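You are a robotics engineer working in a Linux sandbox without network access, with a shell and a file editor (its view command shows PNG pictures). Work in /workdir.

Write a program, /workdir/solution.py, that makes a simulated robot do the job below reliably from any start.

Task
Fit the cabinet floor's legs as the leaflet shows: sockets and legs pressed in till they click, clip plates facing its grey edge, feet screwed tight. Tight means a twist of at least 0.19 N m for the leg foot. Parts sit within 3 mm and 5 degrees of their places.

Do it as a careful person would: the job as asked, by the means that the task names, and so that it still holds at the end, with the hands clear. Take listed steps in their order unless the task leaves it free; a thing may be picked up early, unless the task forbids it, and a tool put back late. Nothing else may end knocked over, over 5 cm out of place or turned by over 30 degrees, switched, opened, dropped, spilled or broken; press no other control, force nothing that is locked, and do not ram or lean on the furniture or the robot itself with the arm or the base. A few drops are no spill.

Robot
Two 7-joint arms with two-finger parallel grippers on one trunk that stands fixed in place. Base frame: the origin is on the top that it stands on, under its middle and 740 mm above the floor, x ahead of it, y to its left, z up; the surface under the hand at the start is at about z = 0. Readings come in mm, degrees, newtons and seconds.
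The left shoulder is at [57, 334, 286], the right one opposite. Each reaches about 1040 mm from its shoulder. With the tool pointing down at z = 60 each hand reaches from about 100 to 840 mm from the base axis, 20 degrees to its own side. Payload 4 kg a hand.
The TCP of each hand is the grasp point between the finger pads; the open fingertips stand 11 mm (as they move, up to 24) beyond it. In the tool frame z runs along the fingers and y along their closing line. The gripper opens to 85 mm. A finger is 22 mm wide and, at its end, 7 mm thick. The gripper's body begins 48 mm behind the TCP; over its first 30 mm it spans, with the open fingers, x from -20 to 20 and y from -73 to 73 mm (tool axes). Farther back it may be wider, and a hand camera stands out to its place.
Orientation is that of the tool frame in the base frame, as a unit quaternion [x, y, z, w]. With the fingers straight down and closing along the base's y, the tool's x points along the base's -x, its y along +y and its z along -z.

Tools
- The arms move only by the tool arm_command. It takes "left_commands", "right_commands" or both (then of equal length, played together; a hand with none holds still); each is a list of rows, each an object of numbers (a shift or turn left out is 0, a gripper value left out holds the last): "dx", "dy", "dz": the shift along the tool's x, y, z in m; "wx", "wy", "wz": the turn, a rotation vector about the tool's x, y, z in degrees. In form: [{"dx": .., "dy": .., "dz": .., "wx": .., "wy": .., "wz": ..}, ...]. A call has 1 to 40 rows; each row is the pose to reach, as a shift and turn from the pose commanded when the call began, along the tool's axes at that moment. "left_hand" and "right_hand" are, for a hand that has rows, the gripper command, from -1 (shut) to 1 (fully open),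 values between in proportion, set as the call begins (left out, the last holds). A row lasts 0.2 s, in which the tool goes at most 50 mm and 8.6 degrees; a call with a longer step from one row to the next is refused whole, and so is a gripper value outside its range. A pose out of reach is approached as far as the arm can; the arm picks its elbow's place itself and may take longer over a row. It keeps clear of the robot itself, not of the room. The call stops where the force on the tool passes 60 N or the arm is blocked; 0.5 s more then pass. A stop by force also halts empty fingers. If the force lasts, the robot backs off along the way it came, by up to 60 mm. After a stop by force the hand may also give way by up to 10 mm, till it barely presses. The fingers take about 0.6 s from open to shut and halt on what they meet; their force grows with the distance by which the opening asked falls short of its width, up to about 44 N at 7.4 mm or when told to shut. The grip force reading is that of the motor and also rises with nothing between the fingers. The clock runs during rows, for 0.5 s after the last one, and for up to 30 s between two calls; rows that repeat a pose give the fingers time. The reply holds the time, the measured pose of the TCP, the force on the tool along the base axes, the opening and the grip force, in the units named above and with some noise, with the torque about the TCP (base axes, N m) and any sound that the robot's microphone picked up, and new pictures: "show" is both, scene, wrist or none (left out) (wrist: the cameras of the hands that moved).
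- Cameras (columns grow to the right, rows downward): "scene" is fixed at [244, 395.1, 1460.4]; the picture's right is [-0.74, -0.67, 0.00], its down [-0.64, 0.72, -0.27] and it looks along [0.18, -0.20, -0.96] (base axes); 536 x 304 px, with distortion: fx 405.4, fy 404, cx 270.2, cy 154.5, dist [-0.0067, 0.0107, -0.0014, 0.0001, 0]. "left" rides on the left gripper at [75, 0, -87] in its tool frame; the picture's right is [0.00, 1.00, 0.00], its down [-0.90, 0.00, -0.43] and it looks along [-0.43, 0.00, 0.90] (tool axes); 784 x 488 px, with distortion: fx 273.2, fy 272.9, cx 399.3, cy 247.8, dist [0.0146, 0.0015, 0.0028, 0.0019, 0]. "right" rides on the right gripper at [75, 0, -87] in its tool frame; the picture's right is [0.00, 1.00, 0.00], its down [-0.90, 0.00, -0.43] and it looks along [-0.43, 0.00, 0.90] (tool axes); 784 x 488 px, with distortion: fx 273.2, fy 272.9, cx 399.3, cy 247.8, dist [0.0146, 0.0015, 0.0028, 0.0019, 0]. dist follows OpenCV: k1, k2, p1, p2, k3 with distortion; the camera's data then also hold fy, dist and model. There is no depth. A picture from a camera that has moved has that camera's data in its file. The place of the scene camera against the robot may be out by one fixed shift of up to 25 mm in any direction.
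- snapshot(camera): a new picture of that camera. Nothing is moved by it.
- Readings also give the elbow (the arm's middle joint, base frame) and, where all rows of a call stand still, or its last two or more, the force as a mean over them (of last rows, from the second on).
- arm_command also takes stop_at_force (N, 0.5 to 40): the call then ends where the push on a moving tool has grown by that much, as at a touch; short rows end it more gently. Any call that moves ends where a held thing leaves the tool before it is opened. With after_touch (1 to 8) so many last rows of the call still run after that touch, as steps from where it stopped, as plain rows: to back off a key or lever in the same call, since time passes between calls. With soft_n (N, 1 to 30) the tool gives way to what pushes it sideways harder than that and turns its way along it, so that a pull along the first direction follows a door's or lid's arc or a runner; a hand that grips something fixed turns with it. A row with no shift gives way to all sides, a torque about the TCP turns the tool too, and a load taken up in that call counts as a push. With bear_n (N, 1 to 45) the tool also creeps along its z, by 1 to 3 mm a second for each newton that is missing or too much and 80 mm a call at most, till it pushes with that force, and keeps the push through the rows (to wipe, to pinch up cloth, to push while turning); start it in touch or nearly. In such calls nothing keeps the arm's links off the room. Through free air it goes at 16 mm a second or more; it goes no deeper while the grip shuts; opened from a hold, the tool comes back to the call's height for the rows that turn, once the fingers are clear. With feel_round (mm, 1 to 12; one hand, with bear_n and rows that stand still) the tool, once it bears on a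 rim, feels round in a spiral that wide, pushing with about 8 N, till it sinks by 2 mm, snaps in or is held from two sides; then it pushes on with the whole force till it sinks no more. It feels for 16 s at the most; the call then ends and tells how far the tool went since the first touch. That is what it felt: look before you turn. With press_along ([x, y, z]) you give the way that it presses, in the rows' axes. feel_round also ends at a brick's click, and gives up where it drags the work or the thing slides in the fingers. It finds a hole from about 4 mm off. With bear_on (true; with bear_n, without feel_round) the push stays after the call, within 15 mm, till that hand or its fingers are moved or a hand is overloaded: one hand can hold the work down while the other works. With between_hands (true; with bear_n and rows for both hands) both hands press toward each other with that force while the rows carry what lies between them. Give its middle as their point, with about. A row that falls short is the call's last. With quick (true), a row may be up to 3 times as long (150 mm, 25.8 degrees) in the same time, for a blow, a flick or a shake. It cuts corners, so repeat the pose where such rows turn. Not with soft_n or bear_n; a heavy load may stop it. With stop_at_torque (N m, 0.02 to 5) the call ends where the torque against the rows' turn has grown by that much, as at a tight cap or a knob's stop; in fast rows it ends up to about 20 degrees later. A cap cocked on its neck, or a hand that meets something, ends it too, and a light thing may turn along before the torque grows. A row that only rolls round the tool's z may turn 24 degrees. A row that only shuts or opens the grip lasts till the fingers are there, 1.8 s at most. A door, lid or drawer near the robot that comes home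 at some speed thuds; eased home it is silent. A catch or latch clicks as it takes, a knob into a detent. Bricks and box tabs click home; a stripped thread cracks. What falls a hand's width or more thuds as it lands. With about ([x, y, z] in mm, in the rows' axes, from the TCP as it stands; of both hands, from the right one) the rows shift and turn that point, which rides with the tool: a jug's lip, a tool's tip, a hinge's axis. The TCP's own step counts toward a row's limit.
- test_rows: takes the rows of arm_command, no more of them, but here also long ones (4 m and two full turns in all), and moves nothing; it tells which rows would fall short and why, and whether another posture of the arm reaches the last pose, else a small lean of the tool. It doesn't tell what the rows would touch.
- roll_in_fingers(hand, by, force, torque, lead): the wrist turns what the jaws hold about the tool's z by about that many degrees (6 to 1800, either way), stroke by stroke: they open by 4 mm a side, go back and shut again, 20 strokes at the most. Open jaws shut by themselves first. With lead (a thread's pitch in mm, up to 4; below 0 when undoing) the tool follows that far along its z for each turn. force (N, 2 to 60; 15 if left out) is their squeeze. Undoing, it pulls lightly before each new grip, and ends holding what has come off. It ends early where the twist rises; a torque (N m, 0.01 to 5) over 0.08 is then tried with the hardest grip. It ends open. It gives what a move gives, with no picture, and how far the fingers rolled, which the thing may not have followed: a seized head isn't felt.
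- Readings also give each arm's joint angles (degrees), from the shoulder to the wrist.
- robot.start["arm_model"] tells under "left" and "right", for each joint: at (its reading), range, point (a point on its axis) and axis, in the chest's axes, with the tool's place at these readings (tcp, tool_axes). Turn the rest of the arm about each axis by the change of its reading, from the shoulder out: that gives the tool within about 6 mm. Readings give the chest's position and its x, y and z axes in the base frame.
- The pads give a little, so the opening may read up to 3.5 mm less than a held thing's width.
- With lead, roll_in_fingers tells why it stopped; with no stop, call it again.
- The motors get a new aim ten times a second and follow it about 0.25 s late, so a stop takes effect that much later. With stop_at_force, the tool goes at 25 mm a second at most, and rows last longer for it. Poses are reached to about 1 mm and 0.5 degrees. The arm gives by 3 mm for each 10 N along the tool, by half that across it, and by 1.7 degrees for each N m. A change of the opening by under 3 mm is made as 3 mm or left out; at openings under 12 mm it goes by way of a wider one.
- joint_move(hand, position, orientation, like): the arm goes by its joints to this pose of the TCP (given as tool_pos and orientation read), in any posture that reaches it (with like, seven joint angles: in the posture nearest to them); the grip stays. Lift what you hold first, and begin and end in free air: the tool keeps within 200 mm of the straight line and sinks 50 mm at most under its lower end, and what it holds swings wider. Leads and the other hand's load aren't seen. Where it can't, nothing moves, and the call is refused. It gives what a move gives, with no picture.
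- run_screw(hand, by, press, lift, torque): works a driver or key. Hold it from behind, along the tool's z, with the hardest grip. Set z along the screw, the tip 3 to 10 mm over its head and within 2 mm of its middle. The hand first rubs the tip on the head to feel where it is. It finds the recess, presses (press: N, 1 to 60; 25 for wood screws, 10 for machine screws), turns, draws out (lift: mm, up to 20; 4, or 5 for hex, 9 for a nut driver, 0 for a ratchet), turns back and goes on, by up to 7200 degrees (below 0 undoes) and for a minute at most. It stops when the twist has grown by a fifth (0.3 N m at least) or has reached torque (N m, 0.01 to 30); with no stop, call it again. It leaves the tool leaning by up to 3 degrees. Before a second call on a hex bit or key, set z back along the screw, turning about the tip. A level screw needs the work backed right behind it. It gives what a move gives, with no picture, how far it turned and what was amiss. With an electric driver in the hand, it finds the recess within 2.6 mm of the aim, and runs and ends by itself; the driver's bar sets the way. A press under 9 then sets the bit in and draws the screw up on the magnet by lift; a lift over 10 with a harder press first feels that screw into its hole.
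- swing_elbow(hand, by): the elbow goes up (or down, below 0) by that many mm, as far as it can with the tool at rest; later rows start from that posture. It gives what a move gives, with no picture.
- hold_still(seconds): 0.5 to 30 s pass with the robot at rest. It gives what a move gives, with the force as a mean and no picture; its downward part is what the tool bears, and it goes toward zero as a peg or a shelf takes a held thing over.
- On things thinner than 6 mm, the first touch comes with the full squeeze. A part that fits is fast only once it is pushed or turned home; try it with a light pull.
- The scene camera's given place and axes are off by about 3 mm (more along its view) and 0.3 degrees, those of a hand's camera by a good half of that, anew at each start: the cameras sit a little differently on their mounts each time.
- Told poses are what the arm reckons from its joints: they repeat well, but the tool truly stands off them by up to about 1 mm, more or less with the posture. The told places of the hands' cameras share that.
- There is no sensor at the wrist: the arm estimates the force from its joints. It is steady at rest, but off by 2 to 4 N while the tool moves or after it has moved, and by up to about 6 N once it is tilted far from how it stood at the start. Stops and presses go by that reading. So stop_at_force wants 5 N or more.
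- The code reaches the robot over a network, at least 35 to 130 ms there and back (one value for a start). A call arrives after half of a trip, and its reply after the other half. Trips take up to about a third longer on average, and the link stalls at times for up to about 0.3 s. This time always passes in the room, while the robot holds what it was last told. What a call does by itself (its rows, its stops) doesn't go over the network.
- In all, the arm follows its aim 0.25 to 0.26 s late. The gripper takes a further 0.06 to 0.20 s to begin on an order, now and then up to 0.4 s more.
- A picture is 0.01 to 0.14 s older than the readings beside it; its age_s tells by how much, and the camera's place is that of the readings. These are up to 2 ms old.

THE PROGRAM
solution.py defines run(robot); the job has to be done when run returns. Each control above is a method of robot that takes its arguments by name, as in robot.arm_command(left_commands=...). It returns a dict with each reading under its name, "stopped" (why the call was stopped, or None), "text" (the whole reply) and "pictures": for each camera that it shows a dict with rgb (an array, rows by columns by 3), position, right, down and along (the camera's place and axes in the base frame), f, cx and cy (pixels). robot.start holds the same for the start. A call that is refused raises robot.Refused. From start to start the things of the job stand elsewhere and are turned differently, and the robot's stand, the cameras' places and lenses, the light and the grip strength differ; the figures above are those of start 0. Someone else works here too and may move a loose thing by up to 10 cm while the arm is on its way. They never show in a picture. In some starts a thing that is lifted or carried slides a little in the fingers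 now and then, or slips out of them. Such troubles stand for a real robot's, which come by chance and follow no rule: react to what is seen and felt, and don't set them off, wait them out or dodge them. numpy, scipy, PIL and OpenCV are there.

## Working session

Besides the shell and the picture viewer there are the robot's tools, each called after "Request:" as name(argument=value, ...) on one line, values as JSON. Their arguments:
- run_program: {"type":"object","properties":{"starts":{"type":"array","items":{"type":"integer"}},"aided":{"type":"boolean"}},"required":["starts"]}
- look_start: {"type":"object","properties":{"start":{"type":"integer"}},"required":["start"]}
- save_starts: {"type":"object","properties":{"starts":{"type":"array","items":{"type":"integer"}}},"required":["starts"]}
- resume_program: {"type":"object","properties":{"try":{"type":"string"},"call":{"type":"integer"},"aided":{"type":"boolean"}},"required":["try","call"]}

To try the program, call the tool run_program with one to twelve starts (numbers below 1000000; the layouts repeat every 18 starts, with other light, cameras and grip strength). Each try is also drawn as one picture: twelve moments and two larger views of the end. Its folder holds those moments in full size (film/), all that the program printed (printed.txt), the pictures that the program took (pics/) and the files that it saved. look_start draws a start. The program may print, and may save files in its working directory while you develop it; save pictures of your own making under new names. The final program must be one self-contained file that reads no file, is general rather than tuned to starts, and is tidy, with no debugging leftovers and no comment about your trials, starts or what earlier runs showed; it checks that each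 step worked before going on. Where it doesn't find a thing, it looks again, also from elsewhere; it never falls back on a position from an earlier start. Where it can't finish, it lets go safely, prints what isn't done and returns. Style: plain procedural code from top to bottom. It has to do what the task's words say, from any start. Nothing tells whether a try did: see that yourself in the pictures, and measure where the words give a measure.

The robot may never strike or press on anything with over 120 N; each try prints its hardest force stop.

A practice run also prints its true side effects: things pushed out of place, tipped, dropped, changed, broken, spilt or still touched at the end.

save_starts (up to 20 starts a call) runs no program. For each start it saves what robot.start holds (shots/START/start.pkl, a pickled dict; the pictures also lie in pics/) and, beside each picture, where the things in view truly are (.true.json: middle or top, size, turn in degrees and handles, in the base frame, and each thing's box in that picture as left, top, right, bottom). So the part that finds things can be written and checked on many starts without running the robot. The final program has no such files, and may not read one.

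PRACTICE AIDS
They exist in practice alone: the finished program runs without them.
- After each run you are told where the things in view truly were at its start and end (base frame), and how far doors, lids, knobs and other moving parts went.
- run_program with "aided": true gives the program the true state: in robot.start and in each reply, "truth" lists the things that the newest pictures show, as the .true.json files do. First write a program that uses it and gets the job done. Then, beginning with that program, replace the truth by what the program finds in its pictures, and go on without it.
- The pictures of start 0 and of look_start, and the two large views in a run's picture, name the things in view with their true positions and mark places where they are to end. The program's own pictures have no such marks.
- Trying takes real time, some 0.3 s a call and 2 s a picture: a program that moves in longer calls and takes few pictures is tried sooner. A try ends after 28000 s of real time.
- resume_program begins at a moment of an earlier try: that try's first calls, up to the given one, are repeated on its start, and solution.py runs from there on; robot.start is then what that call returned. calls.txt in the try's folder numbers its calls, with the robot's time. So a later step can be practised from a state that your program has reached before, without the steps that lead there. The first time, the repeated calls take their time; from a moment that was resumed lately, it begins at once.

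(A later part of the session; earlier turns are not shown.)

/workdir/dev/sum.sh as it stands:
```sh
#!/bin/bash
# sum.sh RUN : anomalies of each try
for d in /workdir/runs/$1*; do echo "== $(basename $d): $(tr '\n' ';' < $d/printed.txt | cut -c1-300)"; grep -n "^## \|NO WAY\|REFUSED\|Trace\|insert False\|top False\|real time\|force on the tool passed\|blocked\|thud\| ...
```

Request:
run_program(starts=[44,49,53,37,39,40])

```text
start 44: the program ran to its end; ended at 1260 s after 441 calls; force stops 0; side effects: none; picture: runs/031_start44/film.png
truly, at the start (base frame, mm): toe kick clip middle [467.0, 456.0, 9.0], turned 25.0 degrees; toe kick clip middle [316.0, 600.0, 9.0], turned -102.0 degrees; leg socket middle [89.0, 233.0, 18.0], turned 18.0 degrees; cabinet leg middle [123.0, -241.0, 16.0], turned 102.0 degrees; leg foot middle [316.0, -60.0, 21.0], turned 105.0 degrees; leg socket middle [157.0, 478.0, 18.0], turned 162.0 degrees; cabinet leg middle [414.0, -179.0, 16.0], turned 25.0 degrees; leg foot middle [220.0, -279.0, 21.0], turned 88.0 degrees; leg socket middle [505.0, 570.0, 18.0], turned -72.0 degrees; cabinet leg middle [410.0, -64.0, 16.0], turned 43.0 degrees; leg foot middle [127.0, -23.0, 21.0], turned -151.0 degrees; leg socket middle [253.0, 469.0, 18.0], turned 12.0 degrees; cabinet leg middle [350.0, -314.0, 16.0], turned 30.0 degrees; leg foot middle [89.0, 94.0, 21.0], turned 40.0 degrees; leaflet middle [650.0, 117.0, 133.0], turned -93.0 degrees; cabinet floor middle [307.0, 200.0, 10.0], turned -90.0 degrees
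truly, at the end (base frame, mm): toe kick clip middle [243.0, 335.0, 56.0], turned -91.0 degrees; toe kick clip middle [239.0, 64.0, 56.0], turned -91.0 degrees; leg socket middle [247.0, 64.0, 29.0], turned 47.0 degrees; cabinet leg middle [247.0, 64.0, 67.0], turned 164.0 degrees; leg foot middle [379.0, 333.0, 104.0], turned -15.0 degrees; leg socket middle [249.0, 334.0, 29.0], turned 132.0 degrees; cabinet leg middle [249.0, 334.0, 67.0], turned -67.0 degrees; leg foot middle [247.0, 64.0, 104.0], turned 118.0 degrees; leg socket middle [377.0, 63.0, 29.0], turned -147.0 degrees; cabinet leg middle [379.0, 333.0, 67.0], turned -41.0 degrees; leg foot middle [249.0, 334.0, 104.0], turned 119.0 degrees; leg socket middle [379.0, 333.0, 29.0], turned 58.0 degrees; cabinet leg middle [377.0, 63.0, 67.0], turned -46.0 degrees; leg foot middle [377.0, 63.0, 104.0], turned -4.0 degrees
done: sockets, legs, clips and feet are fitted

start 49: the program ran to its end; ended at 1207 s after 449 calls; force stops 0; side effects: none; picture: runs/031_start49/film.png
truly, at the start (base frame, mm): toe kick clip middle [325.0, 507.0, 9.0], turned 137.0 degrees; toe kick clip middle [238.0, 639.0, 9.0], turned -130.0 degrees; leg socket middle [122.0, 454.0, 18.0], turned 59.0 degrees; cabinet leg middle [197.0, -176.0, 16.0], turned -42.0 degrees; leg foot middle [496.0, -181.0, 21.0], turned 45.0 degrees; leg socket middle [428.0, 600.0, 18.0], turned -50.0 degrees; cabinet leg middle [295.0, -280.0, 16.0], turned 5.0 degrees; leg foot middle [124.0, 202.0, 21.0], turned 2.0 degrees; leg socket middle [232.0, 464.0, 18.0], turned 9.0 degrees; cabinet leg middle [472.0, -65.0, 16.0], turned 92.0 degrees; leg foot middle [162.0, -71.0, 21.0], turned -83.0 degrees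; leg socket middle [430.0, 478.0, 18.0], turned 145.0 degrees; cabinet leg middle [256.0, -41.0, 16.0], turned 29.0 degrees; leg foot middle [393.0, -193.0, 21.0], turned -132.0 degrees; leaflet middle [651.0, 134.0, 133.0], turned -89.0 degrees; cabinet floor middle [307.0, 200.0, 10.0], turned -90.0 degrees
truly, at the end (base frame, mm): toe kick clip middle [240.0, 335.0, 56.0], turned -90.0 degrees; toe kick clip middle [240.0, 65.0, 56.0], turned -90.0 degrees; leg socket middle [248.0, 335.0, 29.0], turned 30.0 degrees; cabinet leg middle [247.0, 65.0, 67.0], turned -46.0 degrees; leg foot middle [248.0, 335.0, 104.0], turned -74.0 degrees; leg socket middle [377.0, 65.0, 29.0], turned -109.0 degrees; cabinet leg middle [377.0, 65.0, 67.0], turned -45.0 degrees; leg foot middle [377.0, 65.0, 104.0], turned -44.0 degrees; leg socket middle [247.0, 65.0, 29.0], turned 9.0 degrees; cabinet leg middle [248.0, 335.0, 67.0], turned -31.0 degrees; leg foot middle [247.0, 65.0, 104.0], turned -38.0 degrees; leg socket middle [378.0, 335.0, 29.0], turned 55.0 degrees; cabinet leg middle [378.0, 335.0, 67.0], turned -61.0 degrees; leg foot middle [378.0, 335.0, 104.0], turned 124.0 degrees
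done: sockets, legs, clips and feet are fitted

start 53: the program ran to its end; ended at 1250 s after 474 calls; force stops 0; side effects: none; picture: runs/031_start53/film.png
truly, at the start (base frame, mm): toe kick clip middle [225.0, 686.0, 9.0], turned 0.0 degrees; toe kick clip middle [462.0, 443.0, 9.0], turned 66.0 degrees; cabinet leg middle [164.0, -89.0, 16.0], turned 173.0 degrees; leg foot middle [235.0, -293.0, 21.0], turned 101.0 degrees; leg socket middle [128.0, 533.0, 18.0], turned -52.0 degrees; cabinet leg middle [455.0, -166.0, 16.0], turned 155.0 degrees; leg foot middle [106.0, 56.0, 21.0], turned -43.0 degrees; leg socket middle [355.0, 626.0, 18.0], turned 94.0 degrees; cabinet leg middle [383.0, -75.0, 16.0], turned 130.0 degrees; leg foot middle [253.0, -73.0, 21.0], turned 87.0 degrees; leg socket middle [363.0, 495.0, 18.0], turned -175.0 degrees; cabinet leg middle [169.0, -196.0, 16.0], turned 172.0 degrees; leg foot middle [362.0, -254.0, 21.0], turned -114.0 degrees; leaflet middle [641.0, 245.0, 133.0], turned -96.0 degrees; cabinet floor middle [307.0, 200.0, 10.0], turned -90.0 degrees
truly, at the end (base frame, mm): toe kick clip middle [242.0, 335.0, 56.0], turned 90.0 degrees; toe kick clip middle [241.0, 65.0, 56.0], turned -90.0 degrees; leg socket middle [249.0, 65.0, 29.0], turned 116.0 degrees; cabinet leg middle [380.0, 335.0, 67.0], turned -95.0 degrees; leg foot middle [379.0, 65.0, 104.0], turned 160.0 degrees; leg socket middle [250.0, 335.0, 29.0], turned -64.0 degrees; cabinet leg middle [250.0, 335.0, 67.0], turned -77.0 degrees; leg foot middle [380.0, 335.0, 104.0], turned 169.0 degrees; leg socket middle [379.0, 65.0, 29.0], turned 48.0 degrees; cabinet leg middle [379.0, 65.0, 67.0], turned 148.0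 degrees; leg foot middle [249.0, 65.0, 104.0], turned 88.0 degrees; leg socket middle [380.0, 335.0, 29.0], turned 140.0 degrees; leg foot middle [250.0, 335.0, 104.0], turned 36.0 degrees
a clip slipped out of the fingers
done: sockets, legs, clips and feet are fitted

start 37: the program ran to its end; ended at 1469 s after 519 calls; force stops 0; side effects: none; picture: runs/031_start37/film.png
truly, at the start (base frame, mm): toe kick clip middle [352.0, 455.0, 9.0], turned -18.0 degrees; toe kick clip middle [280.0, 541.0, 9.0], turned -144.0 degrees; leg socket middle [173.0, 425.0, 18.0], turned -14.0 degrees; cabinet leg middle [283.0, -122.0, 16.0], turned -82.0 degrees; leg foot middle [160.0, -321.0, 21.0], turned -59.0 degrees; leg socket middle [160.0, 532.0, 18.0], turned 30.0 degrees; cabinet leg middle [451.0, 16.0, 16.0], turned -96.0 degrees; leg foot middle [109.0, -160.0, 21.0], turned -123.0 degrees; leg socket middle [428.0, 123.0, 18.0], turned 137.0 degrees; cabinet leg middle [343.0, -328.0, 16.0], turned 108.0 degrees; leg foot middle [423.0, -269.0, 21.0], turned 161.0 degrees; leg socket middle [-12.0, 241.0, 18.0], turned 29.0 degrees; cabinet leg middle [237.0, -238.0, 16.0], turned 17.0 degrees; leg foot middle [345.0, -152.0, 21.0], turned -32.0 degrees; leaflet middle [603.0, 63.0, 133.0], turned -92.0 degrees; cabinet floor middle [257.0, 150.0, 10.0], turned -90.0 degrees
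truly, at the end (base frame, mm): toe kick clip middle [352.0, 455.0, 9.0], turned -18.0 degrees; toe kick clip middle [280.0, 541.0, 9.0], turned -144.0 degrees; leg socket middle [297.0, 312.0, 29.0], turned -5.0 degrees; cabinet leg middle [169.0, 294.0, 68.0], turned -154.0 degrees; leg foot middle [160.0, -321.0, 21.0], turned -59.0 degrees; leg socket middle [169.0, 293.0, 29.0], turned -94.0 degrees; cabinet leg middle [336.0, 45.0, 67.0], turned -52.0 degrees; leg foot middle [109.0, -160.0, 21.0], turned -123.0 degrees; leg socket middle [336.0, 45.0, 29.0], turned 130.0 degrees; cabinet leg middle [297.0, 312.0, 67.0], turned -74.0 degrees; leg foot middle [423.0, -269.0, 21.0], turned 161.0 degrees; leg socket middle [207.0, 26.0, 29.0], turned 37.0 degrees; cabinet leg middle [207.0, 26.0, 67.0], turned -22.0 degrees; leg foot middle [345.0, -152.0, 21.0], turned -32.0 degrees
a socket slipped out of the fingers
not done: the leg at 2 of the holes, and the leaflet's later steps

start 39: the program ran to its end; ended at 1199 s after 440 calls; force stops 0; side effects: none; picture: runs/031_start39/film.png
truly, at the start (base frame, mm): toe kick clip middle [387.0, 388.0, 9.0], turned -17.0 degrees; toe kick clip middle [157.0, 412.0, 9.0], turned -71.0 degrees; leg socket middle [281.0, 407.0, 18.0], turned -25.0 degrees; cabinet leg middle [301.0, -300.0, 16.0], turned 146.0 degrees; leg foot middle [25.0, -100.0, 21.0], turned -155.0 degrees; leg socket middle [261.0, 592.0, 18.0], turned 34.0 degrees; cabinet leg middle [485.0, 58.0, 16.0], turned 112.0 degrees; leg foot middle [248.0, -117.0, 21.0], turned -161.0 degrees; leg socket middle [516.0, 544.0, 18.0], turned 15.0 degrees; cabinet leg middle [350.0, -102.0, 16.0], turned 4.0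 degrees; leg foot middle [127.0, -81.0, 21.0], turned 160.0 degrees; leg socket middle [469.0, 373.0, 18.0], turned -7.0 degrees; cabinet leg middle [415.0, -181.0, 16.0], turned 8.0 degrees; leg foot middle [301.0, -207.0, 21.0], turned 55.0 degrees; leaflet middle [652.0, 214.0, 133.0], turned -96.0 degrees; cabinet floor middle [307.0, 150.0, 10.0], turned -90.0 degrees
truly, at the end (base frame, mm): toe kick clip middle [239.0, 16.0, 56.0], turned -91.0 degrees; toe kick clip middle [244.0, 286.0, 56.0], turned -91.0 degrees; leg socket middle [251.0, 286.0, 29.0], turned -41.0 degrees; cabinet leg middle [246.0, 16.0, 67.0], turned 61.0 degrees; leg foot middle [246.0, 16.0, 104.0], turned -141.0 degrees; leg socket middle [381.0, 284.0, 29.0], turned 4.0 degrees; cabinet leg middle [251.0, 286.0, 67.0], turned -30.0 degrees; leg foot middle [251.0, 286.0, 104.0], turned -117.0 degrees; leg socket middle [376.0, 14.0, 29.0], turned -76.0 degrees; cabinet leg middle [376.0, 14.0, 67.0], turned -36.0 degrees; leg foot middle [376.0, 14.0, 104.0], turned 75.0 degrees; leg socket middle [246.0, 16.0, 29.0], turned -68.0 degrees; cabinet leg middle [381.0, 284.0, 67.0], turned -46.0 degrees; leg foot middle [381.0, 284.0, 104.0], turned -154.0 degrees
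a foot slipped out of the fingers
done: sockets, legs, clips and feet are fitted

start 40: the program ran to its end; ended at 1231 s after 453 calls; force stops 0; side effects: none; picture: runs/031_start40/film.png
truly, at the start (base frame, mm): toe kick clip middle [399.0, 335.0, 9.0], turned -1.0 degrees; toe kick clip middle [430.0, 504.0, 9.0], turned 77.0 degrees; leg socket middle [156.0, 462.0, 18.0], turned -16.0 degrees; cabinet leg middle [41.0, -161.0, 16.0], turned -70.0 degrees; leg foot middle [202.0, -136.0, 21.0], turned -95.0 degrees; leg socket middle [94.0, 224.0, 18.0], turned -71.0 degrees; cabinet leg middle [391.0, -161.0, 16.0], turned -33.0 degrees; leg foot middle [357.0, -258.0, 21.0], turned -131.0 degrees; cabinet leg middle [247.0, -399.0, 16.0], turned 10.0 degrees; leg foot middle [223.0, -277.0, 21.0], turned 38.0 degrees; leg socket middle [338.0, 443.0, 18.0], turned 174.0 degrees; cabinet leg middle [565.0, -252.0, 16.0], turned -96.0 degrees; leg foot middle [444.0, -375.0, 21.0], turned 57.0 degrees; leaflet middle [594.0, 98.0, 133.0], turned -87.0 degrees; cabinet floor middle [307.0, 100.0, 10.0], turned -90.0 degrees
truly, at the end (base frame, mm): toe kick clip middle [242.0, 236.0, 56.0], turned -92.0 degrees; toe kick clip middle [234.0, -35.0, 56.0], turned -91.0 degrees; leg socket middle [241.0, -35.0, 29.0], turned -2.0 degrees; cabinet leg middle [249.0, 235.0, 67.0], turned -80.0 degrees; leg foot middle [371.0, -39.0, 104.0], turned 158.0 degrees; leg socket middle [249.0, 235.0, 29.0], turned -118.0 degrees; leg foot middle [241.0, -35.0, 104.0], turned -57.0 degrees; leg socket middle [379.0, 231.0, 29.0], turned 90.0 degrees; cabinet leg middle [379.0, 231.0, 67.0], turned -61.0 degrees; leg foot middle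 [249.0, 235.0, 104.0], turned -127.0 degrees; leg socket middle [371.0, -39.0, 29.0], turned 147.0 degrees; cabinet leg middle [371.0, -39.0, 67.0], turned -47.0 degrees; leg foot middle [379.0, 231.0, 104.0], turned 116.0 degrees
done: sockets, legs, clips and feet are fitted
```

```bash
cd /workdir; dev/sum.sh 031 200
```

```text
== 031_start37: a socket slipped out of the fingers;not done: the leg at 2 of the holes, and the leaflet's later steps;
138:## put_down left socket [0, 1, 2] => FAILED
199:   REFUSED joint_move left {} [118.46214513544649, -55.94837935733656, -7.378545851405857, 38.3364449354534, -20.239727196069374, 78.70034990296833, 2.363065074377282] it found no way there; nothi
201:   REFUSED joint_move left {} [118.46214513544649, -55.94837935733656, -7.378545851405857, 38.3364449354534, -20.239727196069374, 78.70034990296833, 2.363065074377282] it found no way there; nothi
270:   REFUSED joint_move left {} [-20.975462052504966, 15.675387327018402, -2.8826961677398666, 124.71692527170154, -63.795325100421344, 31.599245599681186, -5.143331876302593] it found no way there;
268:## put_down left socket [0] => FAILED
305:   REFUSED joint_move left {} [42.56315081150294, 28.546031144234046, -3.4177285734790765, 114.6486459631285, -80.7834194260371, 2.2457401987015473, 12.869862578452185] it found no way there; noth
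478:   # top False proud 100.1
469:## press_home leg hole 2 => FAILED
495:## pick_up left leg[330.3, 296.2, 62.2] tilt180>0 m1.12 lean 135 width 32 => FAILED
529:## pick_up left leg[411.0, 339.2, 16.0] tilt90>36 m1.19 lean 45 width 32 => FAILED
555:## pick_up left leg[318.6, 255.4, 36.0] tilt90>-97 m1.08 lean 45 width 32 => FAILED
591:## pick_up left leg[384.9, 374.4, 16.0] tilt90>59 m1.14 lean 45 width 32 => FAILED
604:## shove leg[314.0, 268.6, 36.0] tilt90>61 m1.05 => FAILED
677:## pick_up right leg[325.4, 345.5, 16.0] tilt90>-106 m1.06 lean 60 width 32 => FAILED
709:## pick_up left leg[286.2, 263.3, 36.0] tilt90>64 m1.16 lean 60 width 32 => FAILED
788:## pick_up right leg[363.3, 330.5, 16.0] tilt90>-141 m1.17 lean 60 width 32 => FAILED
817:## pick_up left leg[385.8, 211.4, 16.0] tilt90>-42 m1.17 lean 60 width 32 => FAILED
852:## pick_up right leg[340.8, 353.7, 16.0] tilt90>-123 m1.15 lean 60 width 32 => FAILED
963:## shove leg[282.9, -123.0, 16.0] tilt90>-82 m1.62 => FAILED
1014:## locate_board
1014:## locate_board => FAILED
1040:## press_home leg hole 0 => FAILED
1042:## press_home leg hole 0 => FAILED
1044:## press_home leg hole 0 => FAILED
1046:## press_home leg hole 0 => FAILED
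1048:## press_home leg hole 0 => FAILED
1050:## press_home leg hole 0 => FAILED
1053:real time 1321
== 031_start39: a foot slipped out of the fingers;done: sockets, legs, clips and feet are fitted;
408:   REFUSED joint_move left {} [46.9345938945625, 43.474013167237764, -3.6619189565801507, 100.5105199924234, -108.76762179266265, 11.469327956205642, 47.88761611686808] it found no way there; noth
619:## put_down right foot [1, 2, 3] => FAILED
789:real time 996
== 031_start40: done: sockets, legs, clips and feet are fitted;
399:## pick_up right leg[148.7, -552.6, 16.0] tilt90>174 m1.05 lean 30 width 32 => FAILED
428:## put_down left leg [0] => FAILED
461:   REFUSED joint_move left {} [63.64207931153854, 19.142927646275588, 38.69467613289763, 136.6469786794899, 90.13369253567504, -0.39183464829544334, 10.560600734136333] it found no way there; noth
464:   REFUSED joint_move left {} [55.100816173303116, 26.47073266921562, 23.42374084571542, 127.03600962552187, 51.73697323234475, 41.976628779161004, 1.387092162335112] it found no way there; nothin
822:real time 997
== 031_start44: done: sockets, legs, clips and feet are fitted;
406:## pick_up left leg[-70.1, 721.2, 16.0] tilt90>88 m1.05 lean 45 width 32 => FAILED
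786:real time 1053
== 031_start49: done: sockets, legs, clips and feet are fitted;
630:## pick_up right foot[125.3, 202.1, 20.3] m1.74 lean 15 width 53 => FAILED
745:## pick_up right foot[122.8, 201.7, 20.3] m1.59 lean 0 width 53 => FAILED
807:real time 988
== 031_start53: a clip slipped out of the fingers;done: sockets, legs, clips and feet are fitted;
179:## pick_up left socket[246.5, 455.5, 18.2] m1.41 lean 15 width 41 => FAILED
194:## pick_up left socket[247.4, 456.2, 18.2] m1.66 lean 15 width 41 => FAILED
364:   REFUSED joint_move right {} [60.58480979922291, 43.2502446482593, 0.0, 92.2789106498966, 105.20887430639146, -30.576207690322292, -73.14763274226168] it found no way there; nothing moved
475:## put_down left leg [2] => FAILED
606:## put_down left clip [0] => FAILED
884:real time 1019
```

View /workdir/runs/031_start37/film.png

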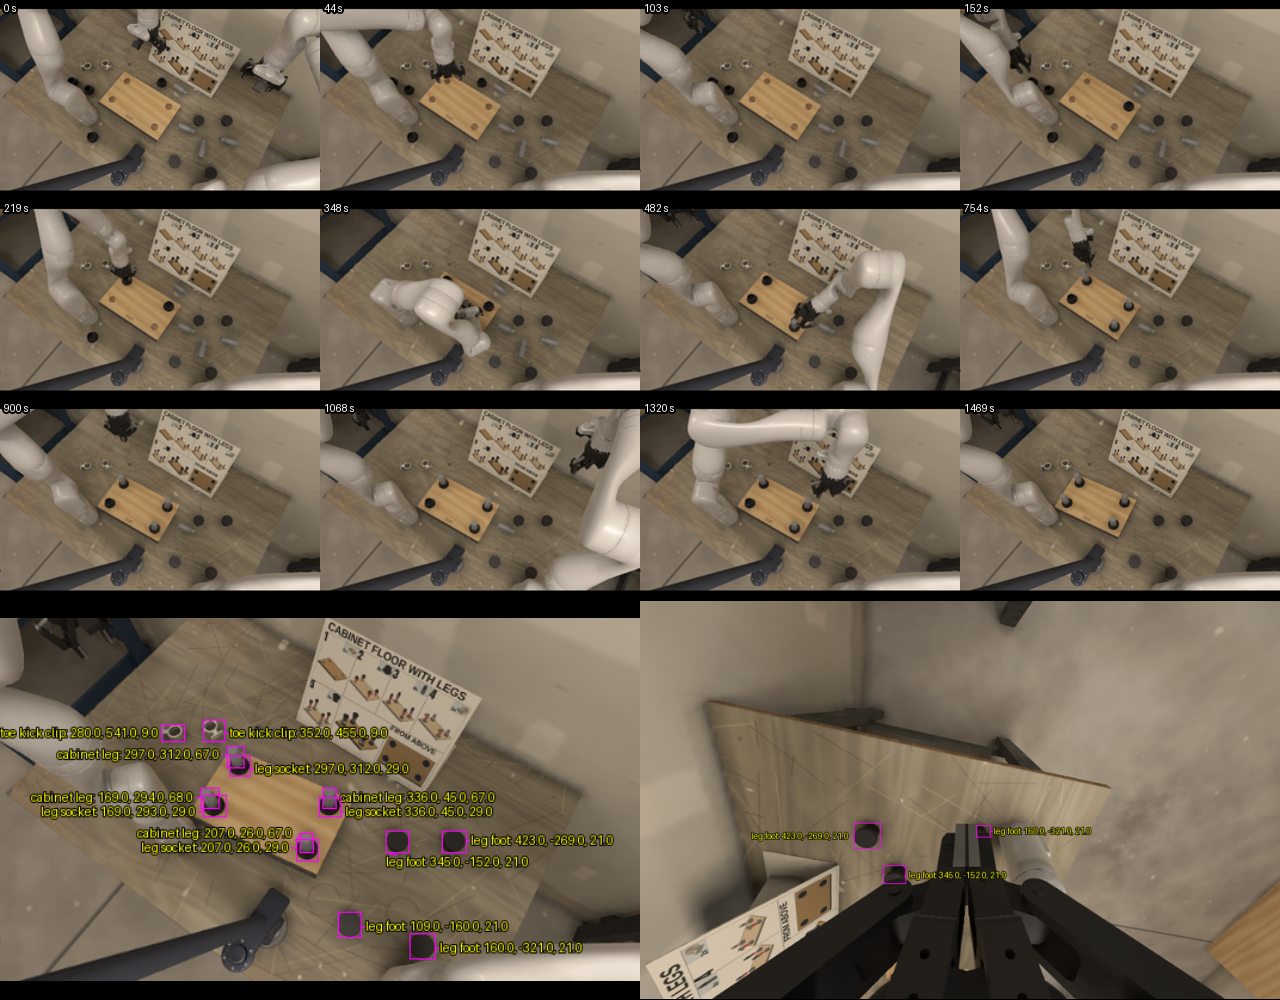

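```bash
cd /workdir && sed -n 440,560p runs/031_start37/log.txt | cut -c1-250
```

```text
   #   seen foot[422.6, -269.0, 20.3] m1.39
   #   seen leg[342.6, -328.5, 16.0] tilt90>107 m1.60
   #   seen foot[159.1, -321.4, 20.3] m1.04
   # again leg[342.6, -328.5, 16.0] tilt90>107 m1.60 share 0.74
239 t504 arm_c r n=1 to=[2.9, -0.9, 15.0, -0.2, 0.0, -0.3] -> [334.6, -304.3, 98.4] F [-0.6, -1.8, -0.4] Tz 0.05 gap 48.3 q [38, 26, 1, 135, 46, 40, 29]  
240 t507 arm_c r stop_at_=10 n=14 to=[18.1, 0.0, 67.6, 0.0, 0.0, -0.0] -> [340.2, -321.8, 30.9] F [0.3, -0.3, 2.1] Tz -0.03 gap 48.3 q [41, 39, 10, 138, 63, 25, 12]  
241 snap right
   # refit pick_up leg[342.8, -327.3, 17.0] tilt90>108 m1.60 moved [0.2, 1.1, 1.0] turned [-0.0, 0.0, 0.4] share 0.67
242 t509 arm_c r right_ha=-1.0 n=1 to=[0, 0, 0, 0, 0, 0] -> [340.2, -321.7, 30.8] F [0.0, -0.4, 2.6] Tz 0.0 gap 32.1 q [41, 39, 10, 138, 64, 25, 12]  
243 t510 arm_c r n=3 to=[-37.5, 0.0, -65.0, 0.0, 0.0, -0.0] -> [340.3, -321.7, 106.1] F [-1.1, -0.6, -0.7] Tz -0.14 gap 32.1 q [34, 24, 1, 135, 48, 40, 32]  
## -> pick_up OK
## put_down right leg [0, 2]
244 t513 joint r  -> [360.3, 14.0, 168.6] F [0.9, 0.3, -0.4] Tz -0.17 gap 32.1 q [51, 16, 2, 131, 55, 1, 12] OFFPOSTURE[49.0, 16.0, -0.0, 130.0, 61.0, 1.0, 5.0] 
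245 t518 joint r  -> [328.2, 270.3, 146.0] F [1.2, 0.2, -0.3] Tz -0.06 gap 32.1 q [52, 45, 2, 110, 55, -44, -25]  
246 snap right
   # refit check_hold leg[328.5, 284.6, 139.0] m1.60 moved [0.4, 0.5, -0.9] turned [-0.5, -0.0, -0.0] share 0.48
   # refit check_hold leg[328.5, 285.3, 138.3] m1.60 moved [0.4, 1.1, -1.5] turned [-1.4, -0.0, -0.0] share 0.45
   # refit check_hold leg[328.6, 282.1, 131.7] m1.60 moved [0.5, -2.0, 0.9] turned [5.1, 0.0, 0.0] share 0.57
   # refit check_hold leg[328.6, 282.4, 131.0] m1.60 moved [0.5, -1.7, 9.2] turned [4.8, 0.0, 0.0] share 0.61
   # refit check_hold leg[328.4, 287.3, 139.1] m1.60 moved [0.4, -4.7, 3.8] turned [-4.5, -0.0, -0.0] share 0.48
   # refit check_hold leg[328.5, 287.3, 137.1] m1.60 moved [0.5, -12.5, 6.2] turned [-3.8, -0.0, -0.0] share 0.47
   # held now leg[328.5, 284.6, 139.0] m1.60
   # board [264.6, 149.1] -179.76 share 0.90 True
247 t520 arm_c r stop_at_=10 n=9 to=[-36.8, 0.3, 20.8, 0.1, 0.5, -0.1] -> [328.9, 270.0, 102.9] F [0.4, -0.2, 2.6] Tz -0.15 gap 32.1 q [52, 51, 3, 111, 50, -49, -18]  
248 t524 arm_c r stop_at_=8 n=20 to=[-33.8, 0.0, 19.1, 0.0, 0.0, 0.0] -> [328.5, 269.9, 83.1] F [-0.6, 1.4, 1.9] Tz -0.21 gap 32.1 q [52, 54, 2, 110, 48, -51, -15]  ['stopped in row 14 (right hand): TOUCH']
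   # insert True lower face 34.1
249 t524 arm_c r right_ha=0.13 n=1 to=[0, 0, 0, 0, 0, 0] -> [328.6, 269.8, 84.4] F [-0.8, 1.5, 1.3] Tz -0.33 gap 47.7 q [52, 53, 2, 110, 49, -50, -16]  
250 t526 arm_c r n=4 to=[79.9, 0.3, -44.2, 0.2, -0.8, 0.0] -> [329.8, 270.1, 175.5] F [0.7, 0.2, -0.9] Tz -0.3 gap 47.7 q [50, 41, 0, 110, 59, -40, -30]  
## -> put_down OK
## press_home leg hole 2
251 t530 joint r  -> [511.1, 293.7, 145.1] F [-0.3, 1.7, -0.2] Tz -0.16 gap 47.7 q [58, 50, 0, 74, 29, 22, -32]  
252 t534 joint r  -> [328.8, 284.0, 165.7] F [3.9, -0.7, 0.1] Tz 0.06 gap 47.7 q [66, 58, -2, 38, 2, 84, -37]  
253 snap right
   # board [263.2, 150.3] -179.76 share 0.62 True
254 t535 arm_c r right_ha=-1.0 n=1 to=[0, 0, 0, 0, 0, 0] -> [329.1, 284.2, 165.4] F [2.2, -0.3, 0.4] Tz 0.11 gap 0.0 q [66, 58, -2, 38, 1, 84, -37]  
255 t536 arm_c r n=1 to=[-0.5, -1.8, 8.1, -0.0, -0.0, 0.0] -> [328.0, 285.4, 157.5] F [0.2, -0.1, 1.2] Tz -0.09 gap 0.0 q [66, 59, -2, 38, 1, 83, -37]  
256 t538 arm_c r stop_at_=8 n=12 to=[0.0, -0.0, 33.8, 0.0, -0.0, -0.0] -> [328.2, 285.1, 143.8] F [0.5, -0.6, 0.1] Tz 0.1 gap 0.0 q [66, 59, -2, 40, 2, 80, -37]  ['stopped in row 9 (right hand): TOUCH']
257 t540 arm_c r n=4 to=[0.1, -0.3, -90.0, -0.0, -0.0, 0.0] -> [327.4, 285.4, 233.8] F [0.7, 0.2, -2.9] Tz -0.07 gap 0.0 q [66, 58, -2, 25, 1, 96, -37]  
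   # top False proud 100.1
## -> press_home FAILED
258 t542 joint r  -> [312.9, 229.7, 329.4] F [2.3, 1.3, -1.0] Tz -0.1 gap 0.0 q [71, 35, 1, 56, 9, 79, -59]  
259 snap right
   # board [263.0, 150.0] -179.96 share 0.70 True
   #   seen clip[353.4, 462.4, 9.0] yaw-108.3 m1.54
   #   seen clip[284.2, 534.4, 9.0] yaw126.7 m1.36
   #   seen foot[344.2, -153.2, 20.3] m1.72
   #   seen foot[158.4, -324.9, 20.3] m1.26
   #   seen leg[282.3, -124.6, 16.0] tilt90>-82 m1.63
260 t548 joint r  -> [243.1, 204.1, 338.3] F [0.1, -0.3, 0.0] Tz 0.06 gap 0.0 q [74, 39, 1, 44, 4, 99, -115]  
261 snap right
   # board [263.8, 149.5] 179.93 share 0.73 True
   #   seen clip[354.0, 462.5, 9.0] yaw-108.7 m1.40
   #   seen foot[107.9, -161.5, 20.3] m1.62
   #   seen clip[284.6, 534.8, 9.0] yaw126.7 m1.30
   #   seen leg[330.3, 296.2, 62.2] tilt180>0 m1.12
## pick_up left leg[330.3, 296.2, 62.2] tilt180>0 m1.12 lean 135 width 32
262 t564 joint r  -> [483.5, -253.8, 396.0] F [0.1, 1.5, -0.6] Tz 0.08 gap 0.0 q [14, 17, 3, 70, 1, 95, -115]  
263 t568 joint r  -> [238.4, -541.7, 396.0] F [1.0, 0.6, 0.2] Tz 0.03 gap 0.0 q [-46, -5, 4, 95, 0, 90, -116] OFFPOSTURE[-50.0, -5.0, -0.0, 95.0, -0.0, 90.0, -115.0] 
264 t570 joint l  -> [272.1, 766.8, 381.4] F [0.0, 0.1, 0.0] Tz 0.19 gap 57.3 q [-44, 4, 4, 102, 36, 52, -9]  
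265 t573 joint l  -> [445.6, 802.2, 356.9] F [-1.2, 0.4, -0.8] Tz 0.24 gap 57.3 q [-39, 12, 7, 109, 71, 12, -14] OFFPOSTURE[-43.0, 13.0, 2.0, 109.0, 72.0, 12.0, -14.0] 
266 t576 joint l  -> [534.6, 589.5, 214.9] F [-0.9, -0.9, -1.0] Tz 0.38 gap 57.3 q [-42, 21, 1, 116, 108, -26, -19]  
267 t579 joint l  -> [329.6, 341.7, 151.3] F [0.5, -1.0, -0.3] Tz 0.07 gap 57.3 q [-39, 30, 2, 123, 143, -66, -21]  
268 t580 arm_c l left_han=0.13 n=1 to=[0, 0, 0, 0, 0, 0] -> [329.7, 341.7, 151.2] F [0.7, -0.5, -0.5] Tz 0.12 gap 48.3 q [-39, 30, 2, 123, 143, -66, -21]  
269 snap left
   # again None
## -> pick_up FAILED
270 t586 joint l  -> [555.3, 509.7, 197.2] F [-1.4, -1.1, -3.3] Tz 0.31 gap 48.3 q [-34, 23, 2, 117, 108, -30, -14]  
271 t588 joint l  -> [564.2, 671.4, 311.3] F [-0.5, -1.2, -1.0] Tz 0.29 gap 48.3 q [-33, 16, -3, 110, 72, 8, -6] OFFPOSTURE[-30.0, 16.0, 1.0, 111.0, 72.0, 7.0, -5.0] 
272 t591 joint l  -> [448.4, 655.9, 330.0] F [0.9, -0.5, 0.2] Tz 0.32 gap 48.3 q [-28, 9, -2, 105, 37, 43, 2]  
273 t593 joint l  -> [361.9, 446.2, 340.5] F [0.4, -1.3, 0.9] Tz 0.16 gap 48.3 q [-26, 2, -6, 99, 1, 79, 10] OFFPOSTURE[-21.0, 2.0, 0.0, 99.0, 0.0, 79.0, 11.0] 
274 snap left
   # board [264.3, 150.4] -179.92 share 0.71 True
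   #   seen clip[354.4, 462.9, 9.0] yaw-108.5 m1.68
   #   seen clip[285.2, 536.0, 9.0] yaw126.2 m1.31
275 t602 joint l  -> [267.0, 464.9, 340.2] F [1.4, -0.7, 0.8] Tz 0.14 gap 48.3 q [-35, -8, -2, 108, 1, 80, -60]  
276 snap left
   # board [264.2, 149.5] -179.94 share 0.61 True
   #   seen clip[356.4, 461.5, 9.0] yaw-109.7 m1.50
   #   seen clip[285.8, 535.6, 9.0] yaw126.6 m1.68
277 t614 joint l  -> [257.9, 224.9, 341.0] F [-0.6, 0.0, 0.1] Tz 0.16 gap 48.3 q [25, -12, -2, 111, 0, 81, 0]  
278 t618 joint l  -> [63.2, 129.0, 340.4] F [0.8, -0.9, 1.7] Tz 0.0 gap 48.3 q [88, -16, -1, 113, 0, 82, 60]  
279 snap left
   # board [265.7, 148.4] 179.99 share 0.70 True
   #   seen foot[109.7, -161.2, 20.3] m1.72
   #   seen foot[160.8, -321.8, 20.3] m1.69
   #   seen foot[423.6, -270.3, 20.3] m1.78
   #   seen leg[411.0, 339.2, 16.0] tilt90>36 m1.19
   #   seen foot[346.1, -153.2, 20.3] m1.76
   #   seen leg[285.1, -123.9, 16.0] tilt90>-81 m1.57
## pick_up left leg[411.0, 339.2, 16.0] tilt90>36 m1.19 lean 45 width 32
280 t627 joint l  -> [291.0, 111.3, 278.2] F [0.6, -1.1, 1.6] Tz 0.16 gap 48.3 q [36, 18, -1, 94, -6, 88, 22]  
281 t630 joint l  -> [449.3, 359.4, 125.8] F [0.9, 0.6, 1.0] Tz 0.01 gap 48.3 q [-13, 52, 2, 75, -13, 94, -14]  
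282 t631 joint l  -> [445.9, 364.8, 107.5] F [1.3, -1.0, 1.1] Tz -0.16 gap 48.3 q [-16, 55, 0, 75, -14, 94, -15]  
283 t631 arm_c l left_han=0.13 n=1 to=[0, 0, 0, 0, 0, 0] -> [446.0, 364.7, 107.5] F [1.3, -1.0, 1.0] Tz -0.15 gap 48.3 q [-16, 55, 0, 75, -14, 94, -15]  
284 snap left
   # again None
## -> pick_up FAILED
285 t637 joint l  -> [475.3, 373.0, 205.3] F [1.6, 0.3, 2.0] Tz 0.09 gap 48.3 q [-6, 40, 2, 74, -1, 93, -84]  
286 t641 joint l  -> [494.9, 371.9, 326.4] F [0.5, -0.2, 0.4] Tz 0.11 gap 48.3 q [4, 25, 1, 73, 12, 93, -154]  
287 snap left
   # board [263.0, 149.4] -179.92 share 0.71 True
   #   seen clip[354.9, 462.7, 9.0] yaw-107.1 m1.49
   #   seen clip[286.5, 534.6, 9.0] yaw126.4 m1.29
288 t649 joint l  -> [363.5, 462.0, 353.5] F [1.0, -0.9, 1.8] Tz 0.09 gap 48.3 q [-16, 6, 2, 92, 6, 86, -100]  
289 t652 joint l  -> [233.5, 468.8, 339.9] F [-0.3, -1.4, 1.3] Tz 0.12 gap 48.3 q [-36, -14, 2, 112, 1, 80, -46]  
290 snap left
   # board [264.6, 149.8] 179.87 share 0.64 True
   #   seen clip[356.4, 461.5, 9.0] yaw-110.1 m1.39
   #   seen clip[285.7, 535.6, 9.0] yaw126.7 m1.73
291 t663 joint l  -> [334.6, 524.7, 340.0] F [0.3, 0.0, 1.2] Tz 0.11 gap 48.3 q [-33, 3, 2, 97, 0, 79, -3]  
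292 snap left
   # board [265.2, 150.8] -179.87 share 0.70 True
   #   seen clip[354.8, 461.3, 9.0] yaw-109.2 m1.39
   #   seen clip[284.6, 535.8, 9.0] yaw126.6 m1.46
   #   seen leg[318.6, 255.4, 36.0] tilt90>-97 m1.08
## pick_up left leg[318.6, 255.4, 36.0] tilt90>-97 m1.08 lean 45 width 32
293 t673 joint l  -> [601.5, 151.7, 368.3] F [0.0, -0.6, -1.3] Tz 0.09 gap 48.3 q [-3, 13, -4, 100, -53, 42, 11]  
294 t677 joint l  -> [575.9, -97.7, 316.2] F [-0.6, -0.2, -1.6] Tz 0.29 gap 48.3 q [29, 23, -9, 103, -101, 5, 19] OFFPOSTURE[30.0, 23.0, -8.0, 103.0, -106.0, 5.0, 24.0] 
295 t680 joint l  -> [482.9, 47.9, 131.6] F [-0.4, 0.2, -0.9] Tz 0.16 gap 48.3 q [50, 33, -5, 114, -110, -40, 16]  
296 t683 joint l  -> [403.4, 188.4, 222.4] F [-0.7, 0.4, -3.7] Tz 0.28 gap 48.3 q [70, 43, -1, 124, -114, -84, 10]  
297 t685 joint l  -> [314.1, 213.1, 127.1] F [-0.3, 0.6, 0.0] Tz 0.44 gap 48.3 q [54, 37, -2, 114, -149, -69, 18]  
```

```bash
cd /workdir && sed -n 960,1053p runs/031_start37/log.txt | cut -c1-220; sed -n 604,625p runs/031_start37/log.txt | cut -c1-250
```

```text
   #   seen foot[344.2, -152.6, 20.3] m1.72
   #   seen leg[282.9, -123.0, 16.0] tilt90>-82 m1.62
   # again leg[282.9, -123.0, 16.0] tilt90>-82 m1.62 share 0.77
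## shove leg[282.9, -123.0, 16.0] tilt90>-82 m1.62
481 t1380 arm_c r right_ha=-1.0 n=1 to=[0, 0, 0, 0, 0, 0] -> [294.2, -79.1, 231.8] F [2.0, 0.0, 0.5] Tz 0.15 gap 0.0 q [52, 18, 1, 102, 5, 72, -82]  
482 t1382 joint r  -> [323.7, -102.1, 98.5] F [-0.5, 1.4, 0.1] Tz 0.02 gap 0.0 q [59, 32, 0, 115, 29, 50, -52]  
483 t1386 arm_c r stop_at_=10 n=15 to=[0.2, -29.8, 63.4, 0.0, 0.0, 0.0] -> [323.9, -101.5, 28.7] F [-0.5, 0.0, 1.5] Tz 0.13 gap 0.0 q [61, 41, 2, 117, 33, 39, -58]  
484 t1390 arm_c r stop_at_=12 n=16 to=[-75.3, -18.3, -8.5, 0.0, 0.0, 0.0] -> [249.2, -122.1, 29.0] F [-0.7, -1.1, -1.0] Tz 0.1 gap 0.0 q [71, 39, 3, 126, 32, 35, -68]  
485 t1391 arm_c r n=3 to=[0.3, 30.0, -63.4, -0.0, 0.2, -0.3] -> [248.7, -122.5, 99.5] F [0.6, 1.0, -2.0] Tz -0.1 gap 0.0 q [68, 28, -1, 124, 27, 47, -61]  
## -> shove FAILED
486 t1394 joint r  -> [338.1, -100.0, 340.1] F [0.4, -0.1, 0.2] Tz -0.1 gap 0.0 q [42, 6, 2, 94, 1, 79, -28]  
487 snap right
   # board [247.4, 149.6] -176.13 share 0.72 True
   #     blemish 0.32 foot[547.9, -516.5, 20.3] m0.44
   #     blemish 0.33 foot[547.9, -516.3, 20.3] m0.46
   #     blemish 0.32 foot[547.7, -516.3, 20.3] m0.45
   #     blemish 0.32 foot[547.7, -516.3, 20.3] m0.44
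   #     blemish 0.32 foot[547.9, -516.5, 20.3] m0.46
   #   seen foot[421.0, -269.5, 20.3] m1.64
   #   seen foot[343.0, -152.3, 20.3] m1.73
   #   seen foot[157.7, -322.8, 20.3] m1.50
   #   seen leg[217.3, -133.4, 16.0] tilt90>-82 m1.41
   #   seen leg[282.6, 354.1, 16.0] tilt90>-78 m1.15
## pick_up left leg[217.3, -133.4, 16.0] tilt90>-82 m1.41 lean 60 width 32
488 t1401 joint r  -> [379.0, -358.7, 369.6] F [-1.0, 2.0, -1.5] Tz -0.06 gap 0.0 q [8, 0, 13, 95, 0, 84, -28] OFFPOSTURE[-4.0, 0.0, 1.0, 95.0, 1.0, 84.0, -28.0] 
489 t1404 joint r  -> [238.8, -541.8, 395.3] F [1.2, -0.2, -0.8] Tz -0.03 gap 0.0 q [-48, -5, 2, 95, 0, 90, -28]  
490 t1408 joint l  -> [484.2, 247.0, 301.5] F [1.3, 0.7, 0.9] Tz 0.09 gap 48.0 q [17, 29, 14, 71, -8, 96, 41]  
491 t1412 joint l  -> [221.8, -162.2, 112.9] F [0.2, -0.3, 2.0] Tz 0.23 gap 48.0 q [83, 64, 27, 47, -16, 102, 18]  
492 t1413 arm_c l left_han=0.13 n=1 to=[0, 0, 0, 0, 0, 0] -> [221.4, -162.1, 113.1] F [0.2, -0.7, 2.6] Tz 0.19 gap 48.0 q [83, 64, 27, 47, -16, 102, 18]  
493 snap left
   #   seen foot[346.1, -152.8, 20.3] m1.27
   #   seen foot[110.4, -161.2, 20.3] m1.46
   #   seen leg[220.0, -132.7, 16.0] tilt90>-81 m1.49
   # again leg[220.0, -132.7, 16.0] tilt90>-81 m1.49 share 0.66
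494 t1415 arm_c l n=1 to=[3.7, -3.3, 14.8, -0.4, 0.0, -0.7] -> [224.4, -156.7, 98.5] F [1.1, -0.3, 1.9] Tz 0.26 gap 48.0 q [83, 64, 27, 49, -16, 100, 18]  
495 t1418 arm_c l stop_at_=10 n=14 to=[18.1, -0.0, 67.6, 0.0, 0.0, 0.0] -> [221.2, -139.6, 30.4] F [0.3, -0.8, 0.7] Tz 0.33 gap 48.0 q [84, 66, 26, 57, -16, 90, 19]  
496 snap left
   # refit pick_up leg[219.7, -132.7, 15.9] tilt90>-81 m1.49 moved [-0.3, -0.0, -0.1] turned [0.0, -0.0, -0.4] share 0.70
497 t1420 arm_c l left_han=-1.0 n=1 to=[0, 0, 0, 0, 0, 0] -> [221.6, -139.7, 30.8] F [0.3, -0.7, 0.9] Tz 0.33 gap 31.2 q [84, 66, 26, 57, -16, 90, 19]  
498 t1421 arm_c l n=3 to=[-37.5, 0.0, -65.0, 0.0, 0.0, 0.0] -> [221.4, -139.0, 105.6] F [0.4, -0.7, 0.3] Tz 0.27 gap 31.2 q [84, 61, 27, 56, -15, 97, 19]  
## -> pick_up OK
## put_down left leg [0, 2]
499 t1425 joint l  -> [430.1, 19.8, 234.8] F [-0.1, -0.3, -0.9] Tz 0.21 gap 31.2 q [72, 40, 30, 75, 10, 82, -27]  
500 t1429 joint l  -> [364.6, 139.3, 160.8] F [-0.5, 0.4, -0.6] Tz 0.25 gap 31.2 q [81, 41, 30, 103, 21, 68, -90]  
501 t1433 joint l  -> [298.1, 271.4, 147.0] F [3.4, -6.2, -0.7] Tz 0.37 gap 31.5 q [91, 42, 31, 132, 34, 54, -154]  
502 snap left
   # refit check_hold leg[305.3, 285.1, 140.3] m1.49 moved [0.5, 0.4, 0.6] turned [-1.7, 0.9, -0.0] share 0.64
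   # refit check_hold leg[305.3, 285.1, 140.2] m1.49 moved [0.5, 0.4, 0.4] turned [-2.0, 1.0, -0.0] share 0.63
   # refit check_hold leg[303.5, 281.1, 134.2] m1.49 moved [-1.3, -3.6, 3.4] turned [5.4, -2.7, 0.1] share 0.55
   # refit check_hold leg[303.6, 281.1, 131.8] m1.49 moved [-1.2, -3.5, 10.1] turned [5.7, -2.8, 0.1] share 0.53
   # refit check_hold leg[305.3, 285.1, 140.1] m1.49 moved [-3.0, -6.5, 4.9] turned [-2.0, 1.0, -0.0] share 0.63
   # refit check_hold leg[305.4, 285.2, 139.9] m1.49 moved [-6.5, -13.4, 9.2] turned [-2.0, 1.0, -0.0] share 0.67
   # held now leg[305.3, 285.1, 140.3] m1.49
   # board [247.4, 149.6] -176.13 share 0.38 False
## locate_board
503 t1437 joint l  -> [280.0, 153.3, 202.7] F [-0.2, -1.0, -0.3] Tz 0.35 gap 31.5 q [71, 21, 14, 112, 17, 72, -90]  
504 t1442 joint l  -> [241.5, 81.6, 390.5] F [1.6, -1.1, 0.2] Tz 0.06 gap 31.5 q [64, -1, 10, 92, 0, 89, -24] OFFPOSTURE[54.0, -1.0, 0.0, 92.0, 0.0, 89.0, -23.0] 
505 snap left
   # board [252.7, 168.7] -171.95 share 0.67 True
## -> put_down FAILED
## put_down left leg [0, 2]
506 t1447 joint l  -> [271.0, 196.8, 221.7] F [1.8, 0.1, 0.5] Tz 0.3 gap 31.2 q [26, 24, -10, 104, 4, 86, 67]  
507 t1453 joint l  -> [185.4, 291.1, 145.9] F [2.0, 1.1, 0.8] Tz 0.38 gap 31.2 q [-12, 50, -33, 114, 9, 83, 156]  
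508 snap left
   # refit check_hold leg[169.9, 292.9, 139.6] m1.49 moved [0.1, -0.2, -0.2] turned [-0.0, -0.3, 0.0] share 0.78
   # refit check_hold leg[169.9, 292.9, 139.5] m1.49 moved [0.1, -0.2, -0.3] turned [-0.0, -0.4, 0.0] share 0.79
   # refit check_hold leg[169.8, 293.0, 139.3] m1.49 moved [-0.0, -0.2, 8.5] turned [-0.0, -0.4, 0.0] share 0.78
   # refit check_hold leg[173.6, 292.6, 132.6] m1.49 moved [3.7, -0.5, 10.8] turned [0.9, 7.4, -0.0] share 0.63
   # refit check_hold leg[169.9, 292.9, 139.5] m1.49 moved [8.0, -1.2, 3.9] turned [-0.0, -0.4, 0.0] share 0.75
   # refit check_hold leg[167.6, 293.3, 137.0] m1.49 moved [13.6, -1.7, 5.6] turned [-0.4, -3.3, 0.0] share 0.44
   # held now leg[169.9, 292.9, 139.6] m1.49
   # board [252.8, 169.0] -171.67 share 0.75 True
509 t1455 arm_c l stop_at_=10 n=9 to=[-37.7, 0.1, 20.6, 0.2, 0.3, -0.1] -> [184.7, 291.2, 102.8] F [1.4, 1.7, 0.6] Tz 0.5 gap 31.2 q [-11, 56, -30, 114, 11, 78, 156]  
510 t1458 arm_c l stop_at_=8 n=20 to=[-34.8, -0.0, 18.2, -0.0, 0.0, 0.0] -> [184.6, 291.7, 86.1] F [0.5, 1.5, 1.6] Tz 0.21 gap 31.2 q [-10, 59, -29, 114, 12, 76, 155]  ['stopped in row 11 (left hand): TOUCH']
511 t1462 arm_c l bear_n=8 feel_rou=5 n=2 to=[0, 0, 0, 0, 0, 0] -> [182.0, 290.8, 76.2] F [2.0, 1.7, 2.3] Tz 0.32 gap 31.2 q [-9, 58, -30, 116, 14, 73, 154]  ['the left tool went since the first touch: [-1.9, -0.5, -7.5]
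512 t1463 arm_c l stop_at_=8 n=7 to=[-10.4, -0.1, 6.1, 0.0, 0.0, -0.0] -> [182.0, 290.8, 76.2] F [2.4, 1.4, 2.6] Tz 0.3 gap 31.2 q [-9, 58, -30, 115, 14, 73, 154]  ['stopped in row 3 (left hand): TOUCH']
   # insert True lower face 27.1
513 t1464 arm_c l left_han=0.13 n=1 to=[0, 0, 0, 0, 0, 0] -> [182.0, 290.8, 76.1] F [2.7, 1.5, 1.0] Tz 0.32 gap 48.0 q [-9, 58, -30, 115, 14, 73, 154]  
514 t1465 arm_c l n=3 to=[77.8, 0.3, -45.0, 0.0, -0.0, -0.0] -> [182.5, 290.8, 165.3] F [2.4, 0.5, 1.0] Tz 0.1 gap 48.0 q [-13, 46, -36, 116, 8, 84, 155]  
## -> put_down OK
## press_home leg hole 0
## -> press_home FAILED
## press_home leg hole 0
## -> press_home FAILED
## press_home leg hole 0
## -> press_home FAILED
## press_home leg hole 0
## -> press_home FAILED
## press_home leg hole 0
## -> press_home FAILED
## press_home leg hole 0
## -> press_home FAILED
515 t1469 joint l  -> [239.3, 542.6, 396.5] F [0.6, 0.1, 0.9] Tz 0.05 gap 48.0 q [-49, -5, 1, 95, 0, 90, 150]  
real time 1321
## shove leg[314.0, 268.6, 36.0] tilt90>61 m1.05
317 t752 arm_c l left_han=-1.0 n=1 to=[0, 0, 0, 0, 0, 0] -> [396.6, 507.4, 340.2] F [0.3, -1.3, 0.5] Tz 0.12 gap 0.0 q [-30, 10, -2, 89, -1, 81, 15]  
318 t754 joint l  -> [376.9, 293.1, 120.8] F [0.1, -0.5, 0.4] Tz 0.12 gap 0.0 q [-12, 29, -1, 115, -22, 55, 12]  
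319 t758 arm_c l stop_at_=10 n=15 to=[20.9, -21.0, 63.6, -0.0, -0.0, -0.0] -> [377.4, 292.7, 50.9] F [0.0, -1.6, 0.8] Tz 0.03 gap 0.0 q [-13, 38, -2, 117, -25, 44, 17]  
320 t761 arm_c l stop_at_=12 n=19 to=[-85.8, -4.2, 26.9, -0.0, 0.0, -0.0] -> [341.5, 283.2, 51.2] F [0.2, -1.6, 0.7] Tz 0.09 gap 0.0 q [-14, 36, -4, 125, -27, 39, 19]  ['stopped in row 11 (left hand): TOUCH']
321 t762 arm_c l n=3 to=[-20.2, 21.2, -63.6, -0.0, 0.0, 0.0] -> [341.8, 284.2, 120.9] F [1.0, -1.0, 0.9] Tz -0.08 gap 0.0 q [-13, 26, -2, 121, -23, 52, 12]  
## -> shove FAILED
322 t768 joint l  -> [381.2, 315.1, 216.4] F [0.3, -0.7, 0.7] Tz 0.03 gap 0.0 q [-6, 16, 2, 108, -11, 68, -69]  
323 t772 joint l  -> [391.6, 356.2, 339.3] F [-1.0, -0.8, 0.5] Tz -0.04 gap 0.0 q [2, 6, 5, 94, 2, 84, -152] OFFPOSTURE[-2.0, 7.0, 0.0, 94.0, 3.0, 84.0, -153.0] 
324 snap left
   # board [254.1, 149.3] -177.54 share 0.56 True
   #   seen clip[355.8, 462.9, 9.0] yaw-108.6 m1.66
   #   seen clip[286.1, 535.2, 9.0] yaw126.6 m1.49
   #   seen foot[346.2, -151.9, 20.3] m1.67
   #   seen leg[284.8, -122.9, 16.0] tilt90>-82 m1.68
325 t780 joint l  -> [379.8, 442.8, 339.7] F [0.7, -0.4, 2.2] Tz 0.14 gap 0.0 q [-10, 6, 9, 95, 1, 82, -94] OFFPOSTURE[-15.0, 6.0, 3.0, 94.0, 2.0, 82.0, -95.0] 
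326 t784 joint l  -> [345.5, 524.2, 339.8] F [0.6, -0.6, 0.1] Tz -0.05 gap 0.0 q [-33, 6, 0, 94, 2, 81, -38]  
327 snap left
   # board [248.7, 149.3] -176.60 share 0.74 True
   #   seen clip[355.0, 461.2, 9.0] yaw-109.8 m1.43
   #   seen clip[284.6, 535.3, 9.0] yaw126.4 m1.52
328 t797 joint l  -> [358.9, 194.6, 341.1] F [1.0, -0.4, 0.6] Tz 0.01 gap 0.0 q [21, 3, -4, 97, 1, 80, 9] OFFPOSTURE[24.0, 3.0, -0.0, 97.0, 0.0, 80.0, 9.0] 
```

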